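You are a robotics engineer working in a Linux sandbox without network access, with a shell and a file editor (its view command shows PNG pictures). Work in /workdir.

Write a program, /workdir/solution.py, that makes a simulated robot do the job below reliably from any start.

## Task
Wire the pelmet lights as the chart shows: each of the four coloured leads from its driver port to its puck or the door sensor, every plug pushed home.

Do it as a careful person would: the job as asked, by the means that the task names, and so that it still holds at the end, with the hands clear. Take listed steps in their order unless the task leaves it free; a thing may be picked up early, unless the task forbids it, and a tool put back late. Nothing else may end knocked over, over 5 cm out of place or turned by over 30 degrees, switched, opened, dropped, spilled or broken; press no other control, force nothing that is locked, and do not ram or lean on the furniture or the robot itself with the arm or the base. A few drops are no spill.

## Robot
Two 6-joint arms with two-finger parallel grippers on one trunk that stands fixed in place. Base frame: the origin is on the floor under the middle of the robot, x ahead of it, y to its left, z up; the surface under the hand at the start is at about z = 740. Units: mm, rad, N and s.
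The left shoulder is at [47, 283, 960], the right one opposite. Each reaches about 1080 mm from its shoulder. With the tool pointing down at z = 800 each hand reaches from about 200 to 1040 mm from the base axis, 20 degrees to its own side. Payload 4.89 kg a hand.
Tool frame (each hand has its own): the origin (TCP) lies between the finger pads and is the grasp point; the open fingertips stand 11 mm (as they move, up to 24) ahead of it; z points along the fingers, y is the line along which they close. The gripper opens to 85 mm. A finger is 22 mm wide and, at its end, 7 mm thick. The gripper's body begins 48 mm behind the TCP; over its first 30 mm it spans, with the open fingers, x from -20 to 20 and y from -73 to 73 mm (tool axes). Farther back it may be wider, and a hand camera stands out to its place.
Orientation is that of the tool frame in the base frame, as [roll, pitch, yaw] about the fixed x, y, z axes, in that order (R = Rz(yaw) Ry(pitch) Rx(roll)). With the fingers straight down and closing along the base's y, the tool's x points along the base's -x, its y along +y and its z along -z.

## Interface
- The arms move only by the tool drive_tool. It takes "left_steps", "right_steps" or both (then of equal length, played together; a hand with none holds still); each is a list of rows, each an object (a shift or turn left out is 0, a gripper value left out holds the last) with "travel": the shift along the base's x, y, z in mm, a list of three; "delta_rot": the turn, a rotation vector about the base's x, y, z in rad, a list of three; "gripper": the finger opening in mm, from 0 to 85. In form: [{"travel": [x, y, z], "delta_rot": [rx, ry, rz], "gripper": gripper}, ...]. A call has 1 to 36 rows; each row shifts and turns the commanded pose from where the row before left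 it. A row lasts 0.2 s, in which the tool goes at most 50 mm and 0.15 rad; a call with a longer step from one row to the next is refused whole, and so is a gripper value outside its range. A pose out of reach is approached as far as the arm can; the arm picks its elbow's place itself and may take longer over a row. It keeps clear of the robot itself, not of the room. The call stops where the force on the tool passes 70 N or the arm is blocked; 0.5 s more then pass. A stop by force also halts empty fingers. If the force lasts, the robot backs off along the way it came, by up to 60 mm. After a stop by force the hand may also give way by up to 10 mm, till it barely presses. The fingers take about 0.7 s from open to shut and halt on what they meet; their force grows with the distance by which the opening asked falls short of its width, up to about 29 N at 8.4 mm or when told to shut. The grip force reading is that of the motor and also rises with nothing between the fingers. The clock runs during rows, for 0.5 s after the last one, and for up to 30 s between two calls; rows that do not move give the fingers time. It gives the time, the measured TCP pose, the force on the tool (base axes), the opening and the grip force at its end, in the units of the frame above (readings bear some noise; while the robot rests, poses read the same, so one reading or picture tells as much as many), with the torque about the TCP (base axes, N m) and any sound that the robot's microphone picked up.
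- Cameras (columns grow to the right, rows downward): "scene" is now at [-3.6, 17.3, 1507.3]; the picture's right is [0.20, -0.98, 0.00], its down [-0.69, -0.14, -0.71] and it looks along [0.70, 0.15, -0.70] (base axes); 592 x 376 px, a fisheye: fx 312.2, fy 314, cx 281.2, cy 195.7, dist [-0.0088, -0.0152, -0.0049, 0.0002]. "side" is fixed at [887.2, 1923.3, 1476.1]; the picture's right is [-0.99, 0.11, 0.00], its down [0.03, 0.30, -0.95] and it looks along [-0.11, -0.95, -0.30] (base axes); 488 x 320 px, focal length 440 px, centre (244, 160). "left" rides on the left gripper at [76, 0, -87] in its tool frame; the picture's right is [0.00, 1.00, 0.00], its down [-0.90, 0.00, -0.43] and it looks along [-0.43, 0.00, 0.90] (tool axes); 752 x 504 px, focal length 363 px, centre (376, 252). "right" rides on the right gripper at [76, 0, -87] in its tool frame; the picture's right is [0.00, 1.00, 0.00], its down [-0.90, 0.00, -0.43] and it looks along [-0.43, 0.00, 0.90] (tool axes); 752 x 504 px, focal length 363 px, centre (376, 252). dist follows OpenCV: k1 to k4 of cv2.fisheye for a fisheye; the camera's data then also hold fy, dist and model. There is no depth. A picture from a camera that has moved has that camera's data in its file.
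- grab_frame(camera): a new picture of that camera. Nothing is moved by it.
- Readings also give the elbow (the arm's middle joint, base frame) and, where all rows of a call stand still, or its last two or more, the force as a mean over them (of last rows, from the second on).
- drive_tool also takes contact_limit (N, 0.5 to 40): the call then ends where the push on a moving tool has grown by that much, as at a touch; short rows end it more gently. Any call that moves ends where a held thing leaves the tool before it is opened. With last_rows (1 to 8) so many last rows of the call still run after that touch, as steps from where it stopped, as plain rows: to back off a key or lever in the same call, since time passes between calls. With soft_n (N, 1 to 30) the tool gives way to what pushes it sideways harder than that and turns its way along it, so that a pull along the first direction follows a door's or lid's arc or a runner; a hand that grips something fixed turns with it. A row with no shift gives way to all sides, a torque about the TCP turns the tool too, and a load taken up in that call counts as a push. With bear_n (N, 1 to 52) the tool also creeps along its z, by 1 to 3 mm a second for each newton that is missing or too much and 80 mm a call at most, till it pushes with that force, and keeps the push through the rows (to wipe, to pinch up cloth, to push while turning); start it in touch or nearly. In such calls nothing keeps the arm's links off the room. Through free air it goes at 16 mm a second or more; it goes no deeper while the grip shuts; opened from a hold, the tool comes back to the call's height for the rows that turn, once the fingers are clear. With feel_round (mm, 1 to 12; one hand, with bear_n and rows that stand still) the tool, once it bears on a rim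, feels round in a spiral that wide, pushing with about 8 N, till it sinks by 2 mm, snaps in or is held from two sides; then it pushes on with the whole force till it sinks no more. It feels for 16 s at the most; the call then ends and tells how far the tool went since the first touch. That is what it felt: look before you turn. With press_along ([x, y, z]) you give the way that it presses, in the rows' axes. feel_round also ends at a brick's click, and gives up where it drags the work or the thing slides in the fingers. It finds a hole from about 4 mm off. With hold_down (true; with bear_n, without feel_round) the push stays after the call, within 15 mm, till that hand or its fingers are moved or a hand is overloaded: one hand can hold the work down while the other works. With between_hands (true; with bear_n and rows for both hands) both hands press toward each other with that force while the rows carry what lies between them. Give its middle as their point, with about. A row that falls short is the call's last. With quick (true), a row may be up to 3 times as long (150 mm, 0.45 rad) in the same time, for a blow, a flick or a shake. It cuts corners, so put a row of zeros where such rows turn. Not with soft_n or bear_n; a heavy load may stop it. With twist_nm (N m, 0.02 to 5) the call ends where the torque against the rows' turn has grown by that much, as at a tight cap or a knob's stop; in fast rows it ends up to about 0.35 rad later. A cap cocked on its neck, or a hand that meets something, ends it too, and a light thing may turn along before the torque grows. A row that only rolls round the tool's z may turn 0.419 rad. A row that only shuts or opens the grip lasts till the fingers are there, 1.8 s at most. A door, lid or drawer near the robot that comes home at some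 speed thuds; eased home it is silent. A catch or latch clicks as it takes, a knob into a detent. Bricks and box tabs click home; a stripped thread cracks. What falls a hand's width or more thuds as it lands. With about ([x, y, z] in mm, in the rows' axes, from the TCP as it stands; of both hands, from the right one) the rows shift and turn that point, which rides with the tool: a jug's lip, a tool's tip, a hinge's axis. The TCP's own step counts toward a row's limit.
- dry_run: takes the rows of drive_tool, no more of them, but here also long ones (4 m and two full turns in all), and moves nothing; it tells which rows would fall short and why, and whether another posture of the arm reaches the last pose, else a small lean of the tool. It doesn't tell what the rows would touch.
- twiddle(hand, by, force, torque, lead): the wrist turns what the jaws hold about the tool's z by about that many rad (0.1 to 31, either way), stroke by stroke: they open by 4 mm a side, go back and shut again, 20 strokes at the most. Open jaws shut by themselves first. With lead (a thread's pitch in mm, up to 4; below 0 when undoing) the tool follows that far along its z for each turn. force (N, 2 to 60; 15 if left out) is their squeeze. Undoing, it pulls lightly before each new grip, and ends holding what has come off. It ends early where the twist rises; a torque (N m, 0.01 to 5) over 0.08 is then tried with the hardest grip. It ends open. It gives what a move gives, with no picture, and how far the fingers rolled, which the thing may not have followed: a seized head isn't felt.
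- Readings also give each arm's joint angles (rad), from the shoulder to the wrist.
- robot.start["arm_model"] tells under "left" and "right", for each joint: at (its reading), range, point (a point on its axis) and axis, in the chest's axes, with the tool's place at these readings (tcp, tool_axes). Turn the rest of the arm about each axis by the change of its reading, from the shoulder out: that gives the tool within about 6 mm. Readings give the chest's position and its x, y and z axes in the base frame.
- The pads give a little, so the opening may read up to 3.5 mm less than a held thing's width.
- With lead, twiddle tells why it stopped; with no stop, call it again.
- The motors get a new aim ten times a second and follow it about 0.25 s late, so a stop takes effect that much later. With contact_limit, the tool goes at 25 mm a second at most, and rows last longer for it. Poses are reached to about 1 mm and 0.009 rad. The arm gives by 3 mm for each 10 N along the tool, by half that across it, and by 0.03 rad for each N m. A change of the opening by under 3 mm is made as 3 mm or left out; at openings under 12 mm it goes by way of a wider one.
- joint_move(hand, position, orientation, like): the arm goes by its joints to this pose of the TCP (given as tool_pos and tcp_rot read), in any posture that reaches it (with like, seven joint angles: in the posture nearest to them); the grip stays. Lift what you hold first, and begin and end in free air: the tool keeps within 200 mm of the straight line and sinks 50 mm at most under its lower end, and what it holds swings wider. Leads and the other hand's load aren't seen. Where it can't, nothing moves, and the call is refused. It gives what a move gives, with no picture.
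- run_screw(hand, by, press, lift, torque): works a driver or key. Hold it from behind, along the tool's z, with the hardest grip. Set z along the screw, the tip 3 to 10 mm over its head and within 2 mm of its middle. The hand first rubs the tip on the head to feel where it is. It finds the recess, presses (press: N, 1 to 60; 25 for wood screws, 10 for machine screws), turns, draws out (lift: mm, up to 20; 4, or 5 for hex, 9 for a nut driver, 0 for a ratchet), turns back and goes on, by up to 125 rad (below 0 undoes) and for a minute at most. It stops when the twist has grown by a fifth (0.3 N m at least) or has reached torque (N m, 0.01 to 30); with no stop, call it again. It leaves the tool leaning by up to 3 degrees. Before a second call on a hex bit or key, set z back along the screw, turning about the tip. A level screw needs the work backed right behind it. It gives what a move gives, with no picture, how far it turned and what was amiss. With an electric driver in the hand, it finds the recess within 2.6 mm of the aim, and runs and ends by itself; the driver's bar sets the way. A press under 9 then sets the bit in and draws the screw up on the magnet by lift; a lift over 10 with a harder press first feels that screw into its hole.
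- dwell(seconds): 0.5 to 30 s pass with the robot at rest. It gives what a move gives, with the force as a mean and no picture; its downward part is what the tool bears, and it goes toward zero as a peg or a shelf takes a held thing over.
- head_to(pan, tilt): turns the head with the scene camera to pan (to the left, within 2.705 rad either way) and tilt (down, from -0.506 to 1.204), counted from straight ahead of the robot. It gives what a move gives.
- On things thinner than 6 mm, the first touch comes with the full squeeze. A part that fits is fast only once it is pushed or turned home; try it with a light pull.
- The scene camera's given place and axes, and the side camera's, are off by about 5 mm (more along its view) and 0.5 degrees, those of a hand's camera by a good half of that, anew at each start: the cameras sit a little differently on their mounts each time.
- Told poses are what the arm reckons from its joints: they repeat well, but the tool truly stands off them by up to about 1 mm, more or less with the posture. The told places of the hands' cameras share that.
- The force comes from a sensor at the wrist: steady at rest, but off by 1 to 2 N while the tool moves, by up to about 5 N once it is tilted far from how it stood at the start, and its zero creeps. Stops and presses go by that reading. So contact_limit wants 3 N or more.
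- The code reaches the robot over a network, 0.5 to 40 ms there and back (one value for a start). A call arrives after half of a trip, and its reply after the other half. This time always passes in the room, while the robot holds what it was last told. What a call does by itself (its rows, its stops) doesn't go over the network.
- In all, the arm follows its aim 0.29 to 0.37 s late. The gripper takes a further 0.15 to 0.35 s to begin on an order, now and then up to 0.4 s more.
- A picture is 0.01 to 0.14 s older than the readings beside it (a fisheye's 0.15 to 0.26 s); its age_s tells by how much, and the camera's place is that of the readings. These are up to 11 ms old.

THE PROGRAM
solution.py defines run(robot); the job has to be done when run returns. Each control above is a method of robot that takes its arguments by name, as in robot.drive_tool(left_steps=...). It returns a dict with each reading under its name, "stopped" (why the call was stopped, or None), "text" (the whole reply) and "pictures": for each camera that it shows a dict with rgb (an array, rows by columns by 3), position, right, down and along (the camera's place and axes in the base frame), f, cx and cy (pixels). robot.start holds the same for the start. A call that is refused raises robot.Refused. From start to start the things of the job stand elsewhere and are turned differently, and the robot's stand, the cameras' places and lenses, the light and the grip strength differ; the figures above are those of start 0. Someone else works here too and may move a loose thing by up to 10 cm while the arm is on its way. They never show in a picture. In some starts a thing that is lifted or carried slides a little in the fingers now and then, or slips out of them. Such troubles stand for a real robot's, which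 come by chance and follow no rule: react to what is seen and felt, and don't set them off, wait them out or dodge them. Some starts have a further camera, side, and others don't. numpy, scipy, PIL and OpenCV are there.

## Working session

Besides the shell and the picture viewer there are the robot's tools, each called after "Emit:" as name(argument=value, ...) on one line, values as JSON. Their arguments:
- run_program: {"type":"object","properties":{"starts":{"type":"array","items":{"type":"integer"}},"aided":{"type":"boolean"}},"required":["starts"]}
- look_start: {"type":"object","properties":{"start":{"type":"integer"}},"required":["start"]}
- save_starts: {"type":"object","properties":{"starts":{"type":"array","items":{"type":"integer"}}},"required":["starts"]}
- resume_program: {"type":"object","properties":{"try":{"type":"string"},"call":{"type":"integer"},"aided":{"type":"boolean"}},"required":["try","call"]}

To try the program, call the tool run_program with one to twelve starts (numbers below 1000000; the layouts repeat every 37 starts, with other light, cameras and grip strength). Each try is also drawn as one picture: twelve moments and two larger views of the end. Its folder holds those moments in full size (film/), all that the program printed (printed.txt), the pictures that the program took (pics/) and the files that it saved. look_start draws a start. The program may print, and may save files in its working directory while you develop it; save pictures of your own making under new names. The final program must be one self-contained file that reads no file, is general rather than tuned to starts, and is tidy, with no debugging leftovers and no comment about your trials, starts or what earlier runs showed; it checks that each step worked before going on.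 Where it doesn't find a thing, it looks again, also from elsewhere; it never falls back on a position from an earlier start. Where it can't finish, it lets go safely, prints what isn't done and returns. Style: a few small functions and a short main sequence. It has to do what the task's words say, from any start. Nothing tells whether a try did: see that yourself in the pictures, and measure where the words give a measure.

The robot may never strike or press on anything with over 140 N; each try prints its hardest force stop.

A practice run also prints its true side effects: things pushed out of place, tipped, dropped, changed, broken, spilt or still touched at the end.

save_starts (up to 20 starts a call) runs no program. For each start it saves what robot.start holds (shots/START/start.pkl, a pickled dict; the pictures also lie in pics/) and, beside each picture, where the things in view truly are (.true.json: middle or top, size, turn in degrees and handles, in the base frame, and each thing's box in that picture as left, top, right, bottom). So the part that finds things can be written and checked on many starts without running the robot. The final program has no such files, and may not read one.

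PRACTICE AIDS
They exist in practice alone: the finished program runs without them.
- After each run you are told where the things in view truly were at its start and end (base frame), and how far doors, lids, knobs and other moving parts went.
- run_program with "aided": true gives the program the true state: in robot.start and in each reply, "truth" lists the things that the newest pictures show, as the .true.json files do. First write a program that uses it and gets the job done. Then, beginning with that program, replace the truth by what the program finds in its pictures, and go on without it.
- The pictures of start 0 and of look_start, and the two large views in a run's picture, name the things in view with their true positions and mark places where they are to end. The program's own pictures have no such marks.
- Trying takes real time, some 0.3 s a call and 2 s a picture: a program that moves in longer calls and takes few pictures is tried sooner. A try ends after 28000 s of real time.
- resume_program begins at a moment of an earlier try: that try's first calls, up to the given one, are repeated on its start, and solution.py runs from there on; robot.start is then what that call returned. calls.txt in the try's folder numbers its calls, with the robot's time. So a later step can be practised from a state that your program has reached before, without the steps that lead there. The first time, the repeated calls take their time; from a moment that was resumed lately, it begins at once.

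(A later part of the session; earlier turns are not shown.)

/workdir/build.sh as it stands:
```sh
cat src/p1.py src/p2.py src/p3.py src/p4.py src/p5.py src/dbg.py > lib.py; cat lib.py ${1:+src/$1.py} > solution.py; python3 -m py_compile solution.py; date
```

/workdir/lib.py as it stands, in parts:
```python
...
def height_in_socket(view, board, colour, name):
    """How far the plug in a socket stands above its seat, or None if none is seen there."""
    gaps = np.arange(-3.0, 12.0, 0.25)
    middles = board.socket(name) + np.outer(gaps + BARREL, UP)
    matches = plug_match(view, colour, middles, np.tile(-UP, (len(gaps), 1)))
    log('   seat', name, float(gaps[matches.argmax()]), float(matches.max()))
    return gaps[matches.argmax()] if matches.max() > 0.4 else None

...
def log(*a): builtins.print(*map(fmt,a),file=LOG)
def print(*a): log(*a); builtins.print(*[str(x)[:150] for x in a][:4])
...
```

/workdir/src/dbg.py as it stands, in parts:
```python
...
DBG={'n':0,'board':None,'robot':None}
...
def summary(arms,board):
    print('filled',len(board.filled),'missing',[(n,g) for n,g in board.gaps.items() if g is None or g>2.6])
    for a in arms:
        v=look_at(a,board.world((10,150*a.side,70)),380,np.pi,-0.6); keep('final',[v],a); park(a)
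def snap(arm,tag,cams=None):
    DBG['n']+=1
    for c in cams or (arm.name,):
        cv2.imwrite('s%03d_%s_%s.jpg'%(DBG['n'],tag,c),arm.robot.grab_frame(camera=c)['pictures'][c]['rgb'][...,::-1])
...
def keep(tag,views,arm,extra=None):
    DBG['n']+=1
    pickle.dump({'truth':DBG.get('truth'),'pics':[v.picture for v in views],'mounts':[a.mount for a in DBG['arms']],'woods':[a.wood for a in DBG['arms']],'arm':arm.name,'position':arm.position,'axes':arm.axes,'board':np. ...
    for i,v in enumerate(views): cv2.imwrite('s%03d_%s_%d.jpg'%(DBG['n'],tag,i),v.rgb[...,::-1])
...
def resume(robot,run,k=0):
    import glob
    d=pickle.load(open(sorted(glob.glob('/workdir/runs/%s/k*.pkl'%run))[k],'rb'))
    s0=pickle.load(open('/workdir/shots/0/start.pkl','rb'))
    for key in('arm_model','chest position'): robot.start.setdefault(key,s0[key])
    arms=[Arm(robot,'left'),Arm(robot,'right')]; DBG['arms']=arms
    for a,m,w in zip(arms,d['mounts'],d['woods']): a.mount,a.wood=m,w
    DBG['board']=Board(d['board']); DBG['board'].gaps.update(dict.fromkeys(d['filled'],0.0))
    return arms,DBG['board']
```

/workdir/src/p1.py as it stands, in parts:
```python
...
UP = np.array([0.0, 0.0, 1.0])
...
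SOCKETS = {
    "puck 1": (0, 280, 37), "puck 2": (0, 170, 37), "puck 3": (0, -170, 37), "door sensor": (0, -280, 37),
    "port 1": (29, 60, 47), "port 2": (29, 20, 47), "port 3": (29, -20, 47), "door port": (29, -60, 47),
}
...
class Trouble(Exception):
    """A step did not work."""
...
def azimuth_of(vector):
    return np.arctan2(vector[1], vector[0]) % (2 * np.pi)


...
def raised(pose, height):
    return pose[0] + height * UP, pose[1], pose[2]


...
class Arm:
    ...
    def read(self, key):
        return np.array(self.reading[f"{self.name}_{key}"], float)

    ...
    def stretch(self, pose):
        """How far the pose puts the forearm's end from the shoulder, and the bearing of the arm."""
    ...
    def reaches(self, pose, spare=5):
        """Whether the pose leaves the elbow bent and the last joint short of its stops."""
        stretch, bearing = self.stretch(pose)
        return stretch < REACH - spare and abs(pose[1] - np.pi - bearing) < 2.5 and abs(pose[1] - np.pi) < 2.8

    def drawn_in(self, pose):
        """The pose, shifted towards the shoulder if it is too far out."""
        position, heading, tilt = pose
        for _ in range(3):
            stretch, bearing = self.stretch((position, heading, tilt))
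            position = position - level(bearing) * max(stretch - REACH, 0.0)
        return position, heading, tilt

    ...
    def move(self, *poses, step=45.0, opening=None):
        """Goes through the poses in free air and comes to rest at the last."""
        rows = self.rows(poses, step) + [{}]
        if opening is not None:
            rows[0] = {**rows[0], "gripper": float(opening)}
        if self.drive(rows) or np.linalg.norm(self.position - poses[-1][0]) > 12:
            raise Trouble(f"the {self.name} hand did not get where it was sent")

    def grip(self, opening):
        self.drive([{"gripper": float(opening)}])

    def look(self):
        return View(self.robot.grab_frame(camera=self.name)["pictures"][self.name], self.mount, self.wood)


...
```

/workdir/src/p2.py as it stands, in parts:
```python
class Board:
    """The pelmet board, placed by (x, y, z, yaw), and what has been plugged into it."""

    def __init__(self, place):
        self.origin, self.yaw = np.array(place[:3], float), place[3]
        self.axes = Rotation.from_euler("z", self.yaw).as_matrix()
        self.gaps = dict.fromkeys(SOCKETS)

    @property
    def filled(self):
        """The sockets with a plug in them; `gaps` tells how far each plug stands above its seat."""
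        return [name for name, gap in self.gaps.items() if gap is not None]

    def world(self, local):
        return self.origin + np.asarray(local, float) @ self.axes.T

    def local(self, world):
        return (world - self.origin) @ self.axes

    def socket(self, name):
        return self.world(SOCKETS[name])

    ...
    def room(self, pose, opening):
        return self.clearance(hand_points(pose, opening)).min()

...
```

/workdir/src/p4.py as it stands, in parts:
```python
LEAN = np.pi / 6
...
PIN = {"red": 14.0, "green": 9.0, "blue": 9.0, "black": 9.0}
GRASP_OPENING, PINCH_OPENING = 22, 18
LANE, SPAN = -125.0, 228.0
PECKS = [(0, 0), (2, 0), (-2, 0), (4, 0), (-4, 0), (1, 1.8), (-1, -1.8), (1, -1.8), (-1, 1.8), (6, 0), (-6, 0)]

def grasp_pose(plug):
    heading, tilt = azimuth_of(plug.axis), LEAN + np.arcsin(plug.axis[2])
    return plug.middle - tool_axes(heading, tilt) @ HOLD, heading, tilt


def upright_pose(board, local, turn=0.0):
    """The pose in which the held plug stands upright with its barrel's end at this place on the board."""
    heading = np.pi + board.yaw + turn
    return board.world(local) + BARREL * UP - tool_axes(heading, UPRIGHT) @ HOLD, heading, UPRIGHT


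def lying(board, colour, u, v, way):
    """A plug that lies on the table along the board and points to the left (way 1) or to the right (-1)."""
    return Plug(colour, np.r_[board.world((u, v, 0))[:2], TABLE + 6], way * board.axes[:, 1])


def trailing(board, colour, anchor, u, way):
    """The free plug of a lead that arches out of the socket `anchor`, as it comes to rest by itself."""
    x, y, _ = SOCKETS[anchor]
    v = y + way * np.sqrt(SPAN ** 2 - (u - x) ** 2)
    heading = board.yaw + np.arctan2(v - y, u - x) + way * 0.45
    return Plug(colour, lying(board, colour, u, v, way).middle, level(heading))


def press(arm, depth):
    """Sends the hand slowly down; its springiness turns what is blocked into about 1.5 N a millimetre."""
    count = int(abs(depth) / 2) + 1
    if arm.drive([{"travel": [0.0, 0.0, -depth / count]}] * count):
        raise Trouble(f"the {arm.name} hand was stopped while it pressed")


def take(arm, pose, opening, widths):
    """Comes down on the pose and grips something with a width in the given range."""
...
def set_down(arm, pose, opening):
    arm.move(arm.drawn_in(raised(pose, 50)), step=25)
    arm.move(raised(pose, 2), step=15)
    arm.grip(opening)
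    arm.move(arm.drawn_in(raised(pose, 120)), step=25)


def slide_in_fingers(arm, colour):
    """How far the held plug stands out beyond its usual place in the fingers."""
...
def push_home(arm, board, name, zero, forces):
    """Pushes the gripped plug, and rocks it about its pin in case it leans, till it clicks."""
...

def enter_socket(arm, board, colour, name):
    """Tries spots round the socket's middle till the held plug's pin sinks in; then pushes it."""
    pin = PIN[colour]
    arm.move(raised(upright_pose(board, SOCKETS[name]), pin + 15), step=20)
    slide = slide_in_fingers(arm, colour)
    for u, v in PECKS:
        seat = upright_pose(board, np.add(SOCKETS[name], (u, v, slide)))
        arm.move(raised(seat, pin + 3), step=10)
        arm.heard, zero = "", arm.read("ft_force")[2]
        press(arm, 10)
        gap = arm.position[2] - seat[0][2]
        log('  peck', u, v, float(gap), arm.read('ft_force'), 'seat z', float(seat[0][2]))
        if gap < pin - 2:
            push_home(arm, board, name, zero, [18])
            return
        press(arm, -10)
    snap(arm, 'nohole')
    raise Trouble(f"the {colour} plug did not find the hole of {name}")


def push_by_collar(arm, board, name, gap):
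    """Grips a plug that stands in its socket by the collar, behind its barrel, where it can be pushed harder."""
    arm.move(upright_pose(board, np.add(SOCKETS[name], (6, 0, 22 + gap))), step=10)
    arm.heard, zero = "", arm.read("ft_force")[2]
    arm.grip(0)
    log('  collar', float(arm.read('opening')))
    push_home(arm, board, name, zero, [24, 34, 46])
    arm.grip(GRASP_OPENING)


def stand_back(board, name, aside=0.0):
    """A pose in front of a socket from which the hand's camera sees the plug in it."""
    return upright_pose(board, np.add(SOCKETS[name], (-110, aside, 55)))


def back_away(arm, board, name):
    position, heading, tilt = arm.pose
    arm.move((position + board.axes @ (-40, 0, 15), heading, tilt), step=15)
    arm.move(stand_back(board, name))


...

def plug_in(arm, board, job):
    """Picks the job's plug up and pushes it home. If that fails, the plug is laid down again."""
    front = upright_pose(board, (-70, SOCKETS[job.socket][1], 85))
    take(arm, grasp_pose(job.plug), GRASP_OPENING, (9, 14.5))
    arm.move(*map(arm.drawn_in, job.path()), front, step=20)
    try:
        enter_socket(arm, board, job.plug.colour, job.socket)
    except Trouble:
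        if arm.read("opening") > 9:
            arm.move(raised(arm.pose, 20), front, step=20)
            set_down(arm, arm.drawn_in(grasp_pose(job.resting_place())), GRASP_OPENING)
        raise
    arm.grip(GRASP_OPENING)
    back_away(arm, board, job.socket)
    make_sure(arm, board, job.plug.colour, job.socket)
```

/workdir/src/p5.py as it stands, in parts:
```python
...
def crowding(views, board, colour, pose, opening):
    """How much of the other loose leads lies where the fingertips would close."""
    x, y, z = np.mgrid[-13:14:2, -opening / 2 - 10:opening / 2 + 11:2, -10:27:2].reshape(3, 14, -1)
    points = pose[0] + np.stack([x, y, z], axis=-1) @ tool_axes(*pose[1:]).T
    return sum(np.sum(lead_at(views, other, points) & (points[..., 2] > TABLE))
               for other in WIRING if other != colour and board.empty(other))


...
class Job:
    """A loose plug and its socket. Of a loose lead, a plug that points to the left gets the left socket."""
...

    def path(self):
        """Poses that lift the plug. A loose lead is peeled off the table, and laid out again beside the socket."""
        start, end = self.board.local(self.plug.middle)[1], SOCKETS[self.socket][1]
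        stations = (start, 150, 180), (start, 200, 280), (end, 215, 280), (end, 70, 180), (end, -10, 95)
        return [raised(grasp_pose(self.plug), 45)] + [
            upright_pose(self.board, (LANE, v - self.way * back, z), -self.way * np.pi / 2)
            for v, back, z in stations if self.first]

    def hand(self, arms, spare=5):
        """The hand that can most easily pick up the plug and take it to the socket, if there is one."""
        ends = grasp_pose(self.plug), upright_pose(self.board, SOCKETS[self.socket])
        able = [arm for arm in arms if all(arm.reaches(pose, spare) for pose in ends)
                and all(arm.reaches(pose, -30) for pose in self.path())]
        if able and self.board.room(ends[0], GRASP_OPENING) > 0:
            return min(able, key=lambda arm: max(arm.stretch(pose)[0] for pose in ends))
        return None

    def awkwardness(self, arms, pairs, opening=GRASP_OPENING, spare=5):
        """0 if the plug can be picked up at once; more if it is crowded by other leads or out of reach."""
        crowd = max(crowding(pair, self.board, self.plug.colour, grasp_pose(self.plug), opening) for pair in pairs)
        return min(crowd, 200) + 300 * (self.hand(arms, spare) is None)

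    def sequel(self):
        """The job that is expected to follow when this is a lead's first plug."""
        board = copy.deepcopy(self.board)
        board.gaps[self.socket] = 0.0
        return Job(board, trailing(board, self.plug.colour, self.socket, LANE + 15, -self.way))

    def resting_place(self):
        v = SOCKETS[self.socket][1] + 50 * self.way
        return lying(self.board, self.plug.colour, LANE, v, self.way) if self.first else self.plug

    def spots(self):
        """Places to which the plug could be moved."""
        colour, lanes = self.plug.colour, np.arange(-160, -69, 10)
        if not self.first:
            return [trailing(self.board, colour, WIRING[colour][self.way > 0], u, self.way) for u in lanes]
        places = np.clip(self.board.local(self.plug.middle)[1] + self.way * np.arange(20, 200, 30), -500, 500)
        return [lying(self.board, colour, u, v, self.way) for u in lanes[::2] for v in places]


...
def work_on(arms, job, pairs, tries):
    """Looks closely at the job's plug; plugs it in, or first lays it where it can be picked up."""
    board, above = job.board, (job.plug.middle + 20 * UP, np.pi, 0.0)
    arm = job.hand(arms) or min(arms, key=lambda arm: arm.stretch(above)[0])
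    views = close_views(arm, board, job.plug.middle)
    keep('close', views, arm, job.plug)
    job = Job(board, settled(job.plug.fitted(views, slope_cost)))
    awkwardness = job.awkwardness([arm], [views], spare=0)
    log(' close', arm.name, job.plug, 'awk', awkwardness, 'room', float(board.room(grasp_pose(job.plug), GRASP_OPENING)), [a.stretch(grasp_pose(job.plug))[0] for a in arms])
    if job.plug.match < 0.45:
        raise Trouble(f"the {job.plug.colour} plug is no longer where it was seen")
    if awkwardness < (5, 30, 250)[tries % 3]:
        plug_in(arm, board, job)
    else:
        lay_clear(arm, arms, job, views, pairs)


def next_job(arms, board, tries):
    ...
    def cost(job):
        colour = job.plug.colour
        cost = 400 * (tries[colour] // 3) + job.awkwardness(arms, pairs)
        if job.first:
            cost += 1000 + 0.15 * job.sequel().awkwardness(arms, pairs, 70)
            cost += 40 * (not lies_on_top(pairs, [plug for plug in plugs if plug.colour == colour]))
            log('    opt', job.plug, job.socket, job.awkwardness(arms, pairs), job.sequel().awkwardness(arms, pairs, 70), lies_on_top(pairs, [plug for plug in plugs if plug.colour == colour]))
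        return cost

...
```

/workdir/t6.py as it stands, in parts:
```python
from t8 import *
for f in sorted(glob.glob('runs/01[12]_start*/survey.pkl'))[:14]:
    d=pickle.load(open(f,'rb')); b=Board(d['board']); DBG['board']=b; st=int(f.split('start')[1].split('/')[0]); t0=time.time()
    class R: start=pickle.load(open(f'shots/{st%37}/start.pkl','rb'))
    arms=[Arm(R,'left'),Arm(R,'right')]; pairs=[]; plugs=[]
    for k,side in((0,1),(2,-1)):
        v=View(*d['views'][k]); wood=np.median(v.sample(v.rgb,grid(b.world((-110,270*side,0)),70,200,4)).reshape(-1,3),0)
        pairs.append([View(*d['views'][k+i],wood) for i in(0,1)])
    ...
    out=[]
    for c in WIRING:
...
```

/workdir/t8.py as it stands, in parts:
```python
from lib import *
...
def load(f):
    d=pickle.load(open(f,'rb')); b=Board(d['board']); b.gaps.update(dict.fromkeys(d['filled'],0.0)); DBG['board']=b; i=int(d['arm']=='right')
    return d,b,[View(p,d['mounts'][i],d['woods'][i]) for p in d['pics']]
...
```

```bash
cd /workdir; cat > brief.py <<'E'
import sys,re,glob
for d in sorted(glob.glob('runs/%s_*'%sys.argv[1])):
    print('==',d[5:]); line=''
    for l in open(d+'/log.txt'):
        l=l.strip(); w=l.split()
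        if not w: continue
        if w[0]=='JOB': print(line); line=l[4:].replace('first','1st').replace('second','2nd')+':'
        elif w[0]=='close': line+=' '+w[1][0]+re.search(r'\(.*\)',l).group()+' awk'+re.search(r'awk (\d+)',l).group(1)
        elif w[0]=='slide': line+=' s%s/%s'%(w[1],w[2])
        elif w[0]=='peck': line+=' p(%s,%s)%.1f'%(w[1],w[2],float(w[3]))
        elif w[0]=='rock': line+=' r'+('!' if 'snap' in l else '')
        elif w[0]=='bear': line+=(' b%s'%w[1]+('!' if 'snap' in l else '')) if w[1]!='0' else ''
        elif w[0]=='collar': line+=' COLLAR'
        elif w[0]=='seat': line+=' =%s/%s'%(w[-2],w[-1])
        elif w[0]=='lay': line+=' LAY'+re.search(r'\(.*? az\d+',l).group()+')'
        elif w[0]=='grip': line+=' g'+w[1][:4]
        elif w[0] in('opt','pinch','true') or re.match(r'T\d',w[0]): pass
        else: line+=' <'+l[:200]+'>'
    print(line)
E
python3 brief.py 022
```

```text
== 022_start40

red door sensor 1st: r(-37.5,-446.4,5.3 az272 p0 m0.97) awk0 g12.3 s1.25/0.61 p(0,0)8.1 b18 b18 r r r r r =2.50/0.84
red door port 2nd: r(-65.0,-89.7,5.3 az111 p0 m0.97) awk0 g12.3 s1.25/0.66 p(0,0)9.0 b18 b18 r r r r r =1.25/0.92
green puck 2 1st: l(-97.4,437.9,5.3 az93 p0 m0.90) awk0 g12.3 s0.25/0.57 p(0,0)5.6 b18 r r r r r =2.75/0.85 COLLAR b24! =0.75/0.80
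green port 2 2nd: l(-78.8,-23.4,5.3 az244 p0 m0.79) awk0 g12.3 s-0.50/0.62 p(0,0)5.8 b18 b18! =1.00/0.88
blue puck 1 1st: l(-154.3,-67.4,5.3 az96 p0 m0.86) awk0 g12.3 s-1.25/0.61 p(0,0)5.8 b18! =0.50/0.81
blue port 1 2nd: l(-68.7,79.5,5.3 az248 p0 m0.81) awk0 g12.3 s-1.75/0.56 p(0,0)6.7 b18 r r r! =1.25/0.85
black puck 3 1st: r(-32.1,-32.1,5.3 az271 p0 m0.72) awk300 LAY(-120.0,-52.1,5.3 az270) g3.30
black puck 3 1st: r(-50.6,-31.6,5.3 az307 p0 m0.94) awk0 g12.3 s-1.50/0.67 p(0,0)5.3 b18 b18! =-0.25/0.94
black port 3 2nd: r(-86.7,29.2,5.3 az121 p0 m0.74) awk0 g12.3 s1.50/0.71 p(0,0)4.6 b18 b18! =-0.25/0.79 =0.50/0.88 =0.25/0.90 =1.25/0.86 =0.75/0.89 =3.75/0.90 COLLAR b24! =1.25/0.98 =0.50/0.95 =1.25/0.80 =-0.50/0.84 <filled 8 missing []>
== 022_start49

red door sensor 1st: r(-34.7,-368.4,6.6 az272 p0 m0.98) awk0 g12.4 s-1.75/0.69 p(0,0)15.4 p(2,0)8.9 b18 b18! =2.50/0.87
red door port 2nd: r(-87.7,-90.2,6.6 az123 p0 m0.97) awk0 g12.1 s1.50/0.66 p(0,0)9.8 b18 b18 b18 r r r r r =4.75/0.88 COLLAR b24! =1.00/0.86
blue port 1 1st: r(-58.7,-457.8,6.6 az289 p0 m0.93) awk0 g12.4 s-1.00/0.62 p(0,0)7.7 p(2,0)9.3 p(-2,0)10.8 p(4,0)10.3 p(-4,0)10.4 p(1,1.80)8.0 p(-1,-1.80)7.0 b18 r r r r r =4.50/0.85 COLLAR b24! =1.00/0.88
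blue puck 1 2nd: l(-88.5,249.9,6.6 az124 p0 m0.90) awk24 LAY(-120.0,232.6,6.6 az157) g0.00 <Setback: the grip missed>
blue puck 1 2nd: l(-93.0,247.6,6.6 az126 p0 m0.89) awk2 g12.4 s1.50/0.51 p(0,0)6.0 b18 b18 b18! =0.25/0.87
green puck 2 1st: l(-75.9,440.0,6.6 az93 p0 m0.93) awk0 g12.4 s-0.25/0.60 p(0,0)5.9 b18! =1.75/0.82
green port 2 2nd: l(-84.9,-26.6,6.6 az241 p0 m0.85) awk0 g12.4 s-1.00/0.66 p(0,0)5.8 b18! =0.00/0.93
black puck 3 1st: r(-106.9,32.0,6.6 az256 p0 m0.91) awk0 g12.4 s1.75/0.66 p(0,0)5.4 b18 b18 r r r! =1.50/0.86
black port 3 2nd: r(-64.5,22.2,6.6 az109 p0 m0.88) awk0 g12.4 s1.50/0.75 p(0,0)6.5 b18 b18 r r r r r =1.50/0.90 =0.00/0.86 =1.50/0.93 =0.25/0.86 =0.50/0.95 =2.00/0.94 =1.25/0.96 =0.50/0.86 =2.00/0.88 <filled 8 missing []>
== 022_start50

red door sensor 1st: r(-70.3,-394.0,6.8 az264 p0 m0.97) awk20 LAY(-120.0,-500.0,6.8 az270) g3.20
green puck 2 1st: l(-84.9,382.4,6.8 az91 p0 m0.93) awk0 g12.3 s-0.25/0.52 p(0,0)6.5 b18 b18 r r r! =2.00/0.87
green port 2 2nd: l(-102.3,-37.4,6.8 az243 p0 m0.86) awk0 g12.0 s-0.25/0.61 p(0,0)6.3 b18 r r r r r =3.50/0.93 COLLAR b24! =0.00/0.94
black puck 3 1st: r(-57.3,46.5,6.8 az324 p0 m0.94) awk0 g12.0 s1.75/0.61 p(0,0)5.0 b18 b18 r r r r r =1.75/0.91
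black port 3 2nd: r(-123.5,34.4,6.8 az141 p0 m0.87) awk0 g12.3 s2.50/0.76 p(0,0)5.0 b18! =-0.25/0.96
red door port 1st: r(-64.1,-174.5,6.8 az73 p0 m0.97) awk27 g12.3 s2.00/0.79 p(0,0)8.8 b18 b18 b18! =0.25/0.95
red door sensor 2nd: r(-72.6,-230.8,6.8 az227 p0 m0.96) awk0 g12.3 s-0.50/0.70 p(0,0)9.6 b18 b18 r r r r r =5.50/0.97 COLLAR b24! =0.75/0.98
blue port 1 1st: r(-110.0,-474.3,6.8 az254 p0 m0.87) awk0 g12.3 s-1.50/0.46 p(0,0)6.7 b18 b18! =0.75/0.87
blue puck 1 2nd: l(-73.1,242.0,6.8 az125 p0 m0.85) awk0 g12.0 s-0.50/0.53 p(0,0)5.5 b18! =0.25/0.89 =0.50/0.82 =2.00/0.89 =0.25/0.95 =0.25/0.95 =1.25/0.97 =1.00/0.68 =0.50/0.96 =-0.25/0.97 <filled 8 missing []>
== 022_start62

red door port 1st: r(-74.8,-59.4,5.5 az91 p0 m0.93) awk0 g12.5 s1.00/0.75 p(0,0)13.3 p(2,0)9.3 b18 b18 r r r r r =2.50/0.96
red door sensor 2nd: r(-58.4,-250.9,6.9 az240 p-6 m0.98) awk17 LAY(-120.0,-232.6,5.5 az203) g12.5
red door sensor 2nd: r(-120.1,-227.7,9.5 az209 p-5 m0.96) awk0 g12.0 s-0.75/0.70 p(0,0)13.7 p(2,0)13.3 p(-2,0)9.3 b18 b18 r r r r r =3.00/0.97 COLLAR b24 b24 r! =-0.50/0.98
black port 3 1st: l(-165.8,369.1,5.5 az110 p0 m0.86) awk0 g12.5 s1.25/0.70 p(0,0)5.9 b18 b18 r r r r r =-0.75/0.93
black puck 3 2nd: r(-71.1,-200.6,5.5 az249 p0 m0.91) awk1 g12.5 s-1.25/0.72 p(0,0)6.7 b18! =-0.25/0.98
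blue port 1 1st: r(-92.9,-485.5,5.5 az262 p0 m0.95) awk0 g12.5 s-1.75/0.51 p(0,0)7.2 p(2,0)9.6 p(-2,0)7.1 p(4,0)9.5 p(-4,0)6.9 b18 r r r r r =3.50/0.91 COLLAR b24 r r r! =-0.50/0.88
blue puck 1 2nd: l(-67.5,247.7,5.5 az121 p0 m0.95) awk310 LAY(-140.0,213.0,5.5 az164) g12.0
blue puck 1 2nd: l(-136.6,210.0,5.5 az155 p0 m0.88) awk0 g12.5 s1.25/0.58 p(0,0)5.1 b18 b18! =-0.25/0.91
green port 2 1st: r(-77.7,-15.0,5.5 az254 p0 m0.93) awk0 g12.5 s0.00/0.71 p(0,0)6.1 b18 b18 r r r r r =3.00/0.99 COLLAR b24! =0.25/1.00
green puck 2 2nd: l(-82.3,194.5,5.5 az148 p0 m0.88) awk300 LAY(-120.0,192.6,5.5 az157) g12.0
green puck 2 2nd: l(-87.3,179.9,5.5 az161 p0 m0.88) awk300 LAY(-120.0,192.6,5.5 az157) g12.0
green puck 2 2nd: l(-87.0,180.0,5.5 az161 p0 m0.88) awk300 LAY(-120.0,192.6,5.5 az157) g12.0
green puck 2 2nd: l(-87.3,181.0,5.5 az160 p0 m0.88) awk300 LAY(-120.0,192.6,5.5 az157) g12.0
green puck 2 2nd: l(-86.8,180.7,5.5 az160 p0 m0.89) awk300 LAY(-120.0,192.6,5.5 az157) g12.0
green puck 2 2nd: l(-87.6,180.9,5.5 az160 p0 m0.87) awk300 LAY(-120.0,192.6,5.5 az157) g12.0
green puck 2 2nd: l(-88.0,180.5,5.5 az161 p0 m0.88) awk300 LAY(-120.0,192.6,5.5 az157) g12.0
green puck 2 2nd: l(-88.3,181.2,5.5 az161 p0 m0.88) awk300 LAY(-120.0,192.6,5.5 az157) g12.0
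green puck 2 2nd: l(-87.4,181.1,5.5 az160 p0 m0.87) awk300 LAY(-120.0,192.6,5.5 az157) g12.0 <filled 7 missing [('puck 2', None)]>
== 022_start70

red door port 1st: l(-127.6,27.9,6.2 az93 p0 m0.97) awk0 g12.5 s1.25/0.69 p(0,0)7.9 b18 b18! =0.00/0.93
red door sensor 2nd: r(-70.4,-242.6,6.2 az240 p0 m0.98) awk0 g12.5 s-0.50/0.70 p(0,0)9.3 b18 b18 r r r r r =3.75/0.99 COLLAR b24! =0.25/0.98
blue port 1 1st: r(-121.5,-379.3,6.2 az268 p0 m0.93) awk0 g12.5 s-2.75/0.64 p(0,0)7.0 b18 b18 r r r! =0.50/0.99
blue puck 1 2nd: l(-120.7,266.1,6.2 az138 p0 m0.88) awk15 LAY(-100.0,248.0,6.2 az150) g2.30
blue puck 1 2nd: l(-99.1,251.8,12.5 az155 p-4 m0.81) awk0 g12.1 s-0.50/0.49 p(0,0)9.3 p(2,0)9.3 p(-2,0)5.8 b18 r r! =1.00/0.93
black port 3 1st: l(-140.5,368.3,6.2 az98 p0 m0.92) awk0 g12.5 s1.75/0.71 p(0,0)6.3 b18 b18 r r r r r! =0.00/0.80
black puck 3 2nd: l(-80.7,-211.0,6.2 az242 p0 m0.87) awk0 g12.5 s0.00/0.70 p(0,0)6.5 b18 b18 r r r r r =4.50/0.93 COLLAR b24! =-0.25/1.00
green port 2 1st: l(-43.7,31.1,6.2 az273 p0 m0.87) awk300 LAY(-120.0,11.1,6.2 az270) g12.5
green port 2 1st: l(-121.5,10.5,6.2 az268 p0 m0.90) awk0 g12.5 s-0.25/0.63 p(0,0)6.3 b18 b18 r r r r r =3.25/0.88 COLLAR b24! =-0.25/0.93
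green puck 2 2nd: l(-93.5,195.6,6.2 az128 p0 m0.89) awk0 g12.5 s1.75/0.72 p(0,0)5.6 b18 b18 r r r r r =1.75/0.95 =0.75/0.88 =1.75/0.96 =0.50/0.78 =0.50/0.91 =0.50/1.00 =-0.75/0.99 =1.00/0.93 =1.00/0.91 <filled 8 missing []>
== 022_start72

red door port 1st: r(-65.8,-44.6,6.0 az90 p0 m0.96) awk0 g12.5 s-0.75/0.56 p(0,0)13.5 p(2,0)9.5 b18 b18 r r r r r =4.75/0.92 COLLAR b24! =1.00/0.88
red door sensor 2nd: r(-68.0,-242.5,6.0 az232 p0 m0.96) awk0 g12.5 s2.25/0.59 p(0,0)11.9 b18 r r r r r =8.50/0.15 =8.50/0.14 =8.00/0.15 =8.25/0.15
red door sensor 2nd: r(34.4,-321.4,28.3 az273 p-18 m0.95) awk300 LAY(-130.0,-223.4,6.0 az200) g2.40
red door sensor 2nd: r(-99.9,-263.4,10.1 az232 p-18 m0.95) awk0 g12.5 s2.25/0.46 p(0,0)12.2 p(2,0)12.8 p(-2,0)9.0 b18 b18 r r r r r =3.00/0.88 COLLAR b24! =0.00/0.89
green puck 2 1st: l(-95.0,415.7,6.0 az101 p0 m0.94) awk0 g12.5 s-2.50/0.40 p(0,0)5.2 b18! =0.25/0.86
green port 2 2nd: l(-100.3,-11.7,6.0 az232 p0 m0.90) awk0 g12.5 s1.25/0.60 p(0,0)6.4 b18 b18 r r r! =1.50/0.93
black puck 3 1st: r(-92.3,39.2,6.0 az258 p0 m0.83) awk0 g12.5 s0.25/0.42 p(0,0)5.4 b18! =0.75/0.85
black port 3 2nd: r(-60.8,20.9,6.0 az108 p0 m0.82) awk0 g12.0 s-2.25/0.63 p(0,0)6.3 b18! =0.50/0.98
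blue port 1 1st: r(-106.3,-453.3,6.0 az273 p0 m0.88) awk0 g12.5 s1.25/0.32 p(0,0)6.2 b18 b18 r r r r r =3.75/0.85 COLLAR b24! =1.00/0.76
blue puck 1 2nd: l(-81.3,251.6,6.0 az126 p0 m0.87) awk0 g12.5 s-3.25/0.46 p(0,0)6.4 b18! =0.50/0.90 =0.75/0.90 =1.00/0.96 =1.00/0.96 =1.00/0.93 =0.25/0.91 =-0.50/0.87 =0.25/0.91 =0.75/0.97 <filled 8 missing []>
```

```bash
cd /workdir; grep "close left green" runs/022_start62/log.txt | tail -2; python3 - <<'E'
s=open('src/p2.py').read()
a=s.index("        self.gaps = dict"); b=s.index("    def world")
s=s[:a]+"        self.filled, self.home = set(), set()\n\n"+s[b:]
s=s.replace('''"""The pelmet board, placed by (x, y, z, yaw), and what has been plugged into it."""''','''"""The pelmet board, placed by (x, y, z, yaw), with the sockets that hold a plug and those where it is home."""''')
open('src/p2.py','w').write(s)
s=open('src/dbg.py').read()
s=s.replace("DBG['board'].gaps.update(dict.fromkeys(d['filled'],0.0))","DBG['board'].filled=set(d['filled']); DBG['board'].home=set(d['filled'])").replace("[(n,g) for n,g in board.gaps.items() if g is None or g>2.6]","set(SOCKETS)-board.home")
open('src/dbg.py','w').write(s)
s=open('t8.py').read().replace("b.gaps.update(dict.fromkeys(d['filled'],0.0))","b.filled=set(d['filled'])"); open('t8.py','w').write(s)

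s=open('src/p4.py').read()
s=s.replace('''def grasp_pose(plug):
    heading, tilt = azimuth_of(plug.axis), LEAN + np.arcsin(plug.axis[2])''','''def grasp_pose(plug, lean=LEAN):
    heading, tilt = azimuth_of(plug.axis), lean + np.arcsin(plug.axis[2])''')
a=s.index('def enter_socket'); b=s.index('def stand_back')
s=s[:a]+'''def peck(arm, pose, depth):
    """Presses down from the pose; returns the force that was read in free air."""
    arm.move(pose, step=10)
    arm.heard, zero = "", arm.read("ft_force")[2]
    press(arm, depth)
    return zero


def enter_socket(arm, board, colour, name):
    """Feels the socket's top with the held plug, then tries spots till the pin sinks below that, and pushes."""
    above = np.add(SOCKETS[name], (0, 0, PIN[colour] + 3))
    arm.move(upright_pose(board, above + 12 * UP), step=20)
    above += slide_in_fingers(arm, colour) * UP
    zero = peck(arm, upright_pose(board, above + (0, 7, 1)), 9)
    top = arm.position[2]
    log('  top', float(top - upright_pose(board, above)[0][2] + 3), arm.read('ft_force')[2] - zero)
    press(arm, -9)
    above += (top + 3.5 - upright_pose(board, above)[0][2]) * UP
    for u, v in PECKS:
        zero = peck(arm, upright_pose(board, above + (u, v, 0)), 10)
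        log('  peck', u, v, float(arm.position[2] - top), arm.read('ft_force'))
        if arm.position[2] < top - 1.9:
            push_home(arm, board, name, zero, [18])
            return
        press(arm, -10)
    snap(arm, 'nohole')
    raise Trouble(f"the {colour} plug did not find the hole of {name}")


def push_by_collar(arm, board, name):
    """Grips a plug that stands in its socket by the collar, behind its barrel, where it can be pushed harder."""
    arm.move(upright_pose(board, np.add(SOCKETS[name], (6, 0, 27))), step=10)
    arm.heard, zero = "", arm.read("ft_force")[2]
    arm.grip(0)
    log('  collar', float(arm.read('opening')))
    if arm.read("opening") > 2:
        push_home(arm, board, name, zero, [24, 34, 46])


'''+s[b:]
a=s.index('def back_away'); b=s.index('def plug_in')
s=s[:a]+'''def release(arm, board, name):
    """Lets go of the plug in a socket, notes whether it has clicked, and backs away."""
    if "snap" in arm.heard:
        board.home.add(name)
    arm.grip(GRASP_OPENING)
    position, heading, tilt = arm.pose
    arm.move((position + board.axes @ (-40, 0, 15), heading, tilt), step=15)


def make_sure(arm, board, colour, name):
    """Looks whether a socket holds its plug, and pushes that on if it has not clicked or stands proud."""
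    board.filled.discard(name)
    for aside in (0, 30, -30):
        arm.move(stand_back(board, name, aside), opening=GRASP_OPENING)
        view = arm.look()
        keep('seat', [view], arm, (colour, name))
        gap = height_in_socket(view, board, colour, name)
        if gap is not None:
            board.filled.add(name)
            if name in board.home and gap < 3.3:
                return
            push_by_collar(arm, board, name)
            release(arm, board, name)
    board.home &= board.filled


'''+s[b:]
s=s.replace('''    arm.grip(GRASP_OPENING)
    back_away(arm, board, job.socket)
''','''    release(arm, board, job.socket)
''').replace("take(arm, grasp_pose(job.plug), GRASP_OPENING, (9, 14.5))\n    arm.move(*map(arm.drawn_in, job.path()), front, step=20)","grasp = job.grasp(arm, 0)\n    take(arm, grasp, GRASP_OPENING, (9, 14.5))\n    arm.move(*map(arm.drawn_in, [raised(grasp, 45)] + job.path()), front, step=20)")
s=s.replace("set_down(arm, arm.drawn_in(grasp_pose(job.resting_place())), GRASP_OPENING)","set_down(arm, arm.drawn_in(job.resting_pose() or grasp), GRASP_OPENING)")
open('src/p4.py','w').write(s)

s=open('src/p5.py').read()
a=s.index('    def path(self)'); b=s.index('    def spots')
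s=s[:a]+'''    def path(self):
        """Poses that peel a loose lead off the table and lay it out again beside the socket."""
        start, end = self.board.local(self.plug.middle)[1], SOCKETS[self.socket][1]
        stations = (start, 150, 180), (start, 200, 280), (end, 215, 280), (end, 70, 180), (end, -10, 95)
        return [upright_pose(self.board, (LANE, v - self.way * back, z), -self.way * np.pi / 2)
                for v, back, z in stations if self.first]

    def grasp(self, arm, spare=5):
        """The pose in which this hand takes the plug, leaning less at the end of its reach; None if it cannot."""
        if arm.reaches(upright_pose(self.board, SOCKETS[self.socket])) and all(
                arm.reaches(pose, -30) for pose in self.path()):
            for less in (0.0, 0.05, 0.1, 0.15):
                pose = grasp_pose(self.plug, LEAN - less)
                if arm.reaches(pose, spare) and self.board.room(pose, GRASP_OPENING) > 0:
                    return pose
        return None

    def hand(self, arms, spare=5):
        """The hand that can most easily pick up the plug and take it to the socket, if there is one."""
        ends = grasp_pose(self.plug), upright_pose(self.board, SOCKETS[self.socket])
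        return min((arm for arm in arms if self.grasp(arm, spare)), default=None,
                   key=lambda arm: max(arm.stretch(pose)[0] for pose in ends))

    def awkwardness(self, arms, pairs, opening=GRASP_OPENING, spare=5):
        """0 if the plug can be picked up at once; more if it is crowded by other leads or hard to reach."""
        arm, usual = self.hand(arms, spare), grasp_pose(self.plug)
        crowd = max(crowding(pair, self.board, self.plug.colour, usual, opening) for pair in pairs)
        return min(crowd, 200) + (80 * (usual[2] - self.grasp(arm, spare)[2]) if arm else 300)

    def sequel(self):
        """The job that is expected to follow when this is a lead's first plug."""
        board = copy.deepcopy(self.board)
        board.filled.add(self.socket)
        return Job(board, trailing(board, self.plug.colour, self.socket, LANE + 30, -self.way))

    def resting_pose(self):
        """Where the plug of a loose lead is laid down if it does not go in."""
        v = SOCKETS[self.socket][1] + 50 * self.way
        return grasp_pose(lying(self.board, self.plug.colour, LANE, v, self.way)) if self.first else None

'''+s[b:]
s=s.replace("cost += 1000 + 0.15 * job.sequel().awkwardness(arms, pairs, 70)","cost += 1000 + 0.15 * job.sequel().awkwardness(arms, pairs, 70) + 300 * (job.sequel().hand(arms, 25) is None)")
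s=s.replace("'awk', awkwardness,","'awk', int(awkwardness),")
open('src/p5.py','w').write(s)
s=open('brief.py').read().replace("        elif w[0]=='rock'","        elif w[0]=='top': line+=' t%.1f'%float(w[1])\n        elif w[0]=='rock'").replace("line+=' COLLAR'","line+=' COLLAR'+w[1][:3]"); open('brief.py','w').write(s)
E
sh build.sh; python3 t6.py | cut -c1-150
```

```text
close left green(-88.3,181.2,5.5 az161 p0 m0.88) awk 300 room 1.12 [843.60 862.10]
close left green(-87.4,181.1,5.5 az160 p0 m0.87) awk 300 room 1.12 [844.49 862.33]
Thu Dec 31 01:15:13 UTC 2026
0 [824. -60.] black^ l0/0  r0/200 | green^ l0/0  r0/0 | blue^ -300/200  r0/22 | red^ r0/11  r0/118
62 [ 874. -109.] black_ l0/143  -300/200 | green_ -300/204  r0/178 | blue_ -402/170  r0/17 | red^ r0/0  r58/0
38 [724. -60.] black^ l0/156  r0/0 | green^ l0/82  l0/0 | blue_ l0/136  -500/40 | red^ r0/0  r0/42
39 [774. -60.] black^ l0/138  r0/200 | green^ l0/200  r0/0 | blue^ -335/200  r7/0 | red^ r0/0  r0/0
40 [725. -11.] black^ -300/12  -300/0 | green^ l0/0  l22/0 | blue^ l0/46  r0/60 | red^ -300/0  r0/0
43 [ 824. -111.] black_ l55/79  r0/0 | green^ l0/0  -304/47 | blue_ -300/200  r0/130 | red^ r0/11  r0/0
49 [874. -60.] black^ l32/0  r3/5 | green_ l0/130  -300/24 | blue^ -300/82  r0/65 | red^ r0/42  r0/0
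50 [824.  39.] black_ l0/107  -300/200 | green_ l0/0  l0/111 | blue_ -500/200  r0/200 | red^ -300/26  r22/0
53 [775.  40.] black^ l0/200  r0/200 | green^ l0/189  l0/0 | blue_ l7/57  r0/15 | red^ r0/31  r34/0
54 [824. -10.] black_ l0/200  r0/0 | green^ l42/187  r0/6 | blue_ -375/200  r0/12 | red^ r0/0  r0/0
61 [775. -10.] black^ l0/200  r0/0 | green^ l0/85  -300/0 | blue_ l0/27  r0/34 | red_ r0/127  r0/68
66 [725. -60.] black^ l0/0  r54/58 | green_ l16/0  l0/135 | blue^ l0/200  r0/200 | red^ r7/0  r0/0
70 [875.  89.] black^ l0/208  -300/150 | green^ l0/200  l0/92 | blue_ l152/200  r0/0 | red^ l0/3  r55/59
72 [775. -59.] black_ l0/198  r0/0 | green^ l0/200  -487/8 | blue^ -300/200  r0/188 | red^ r0/19  r0/141
```

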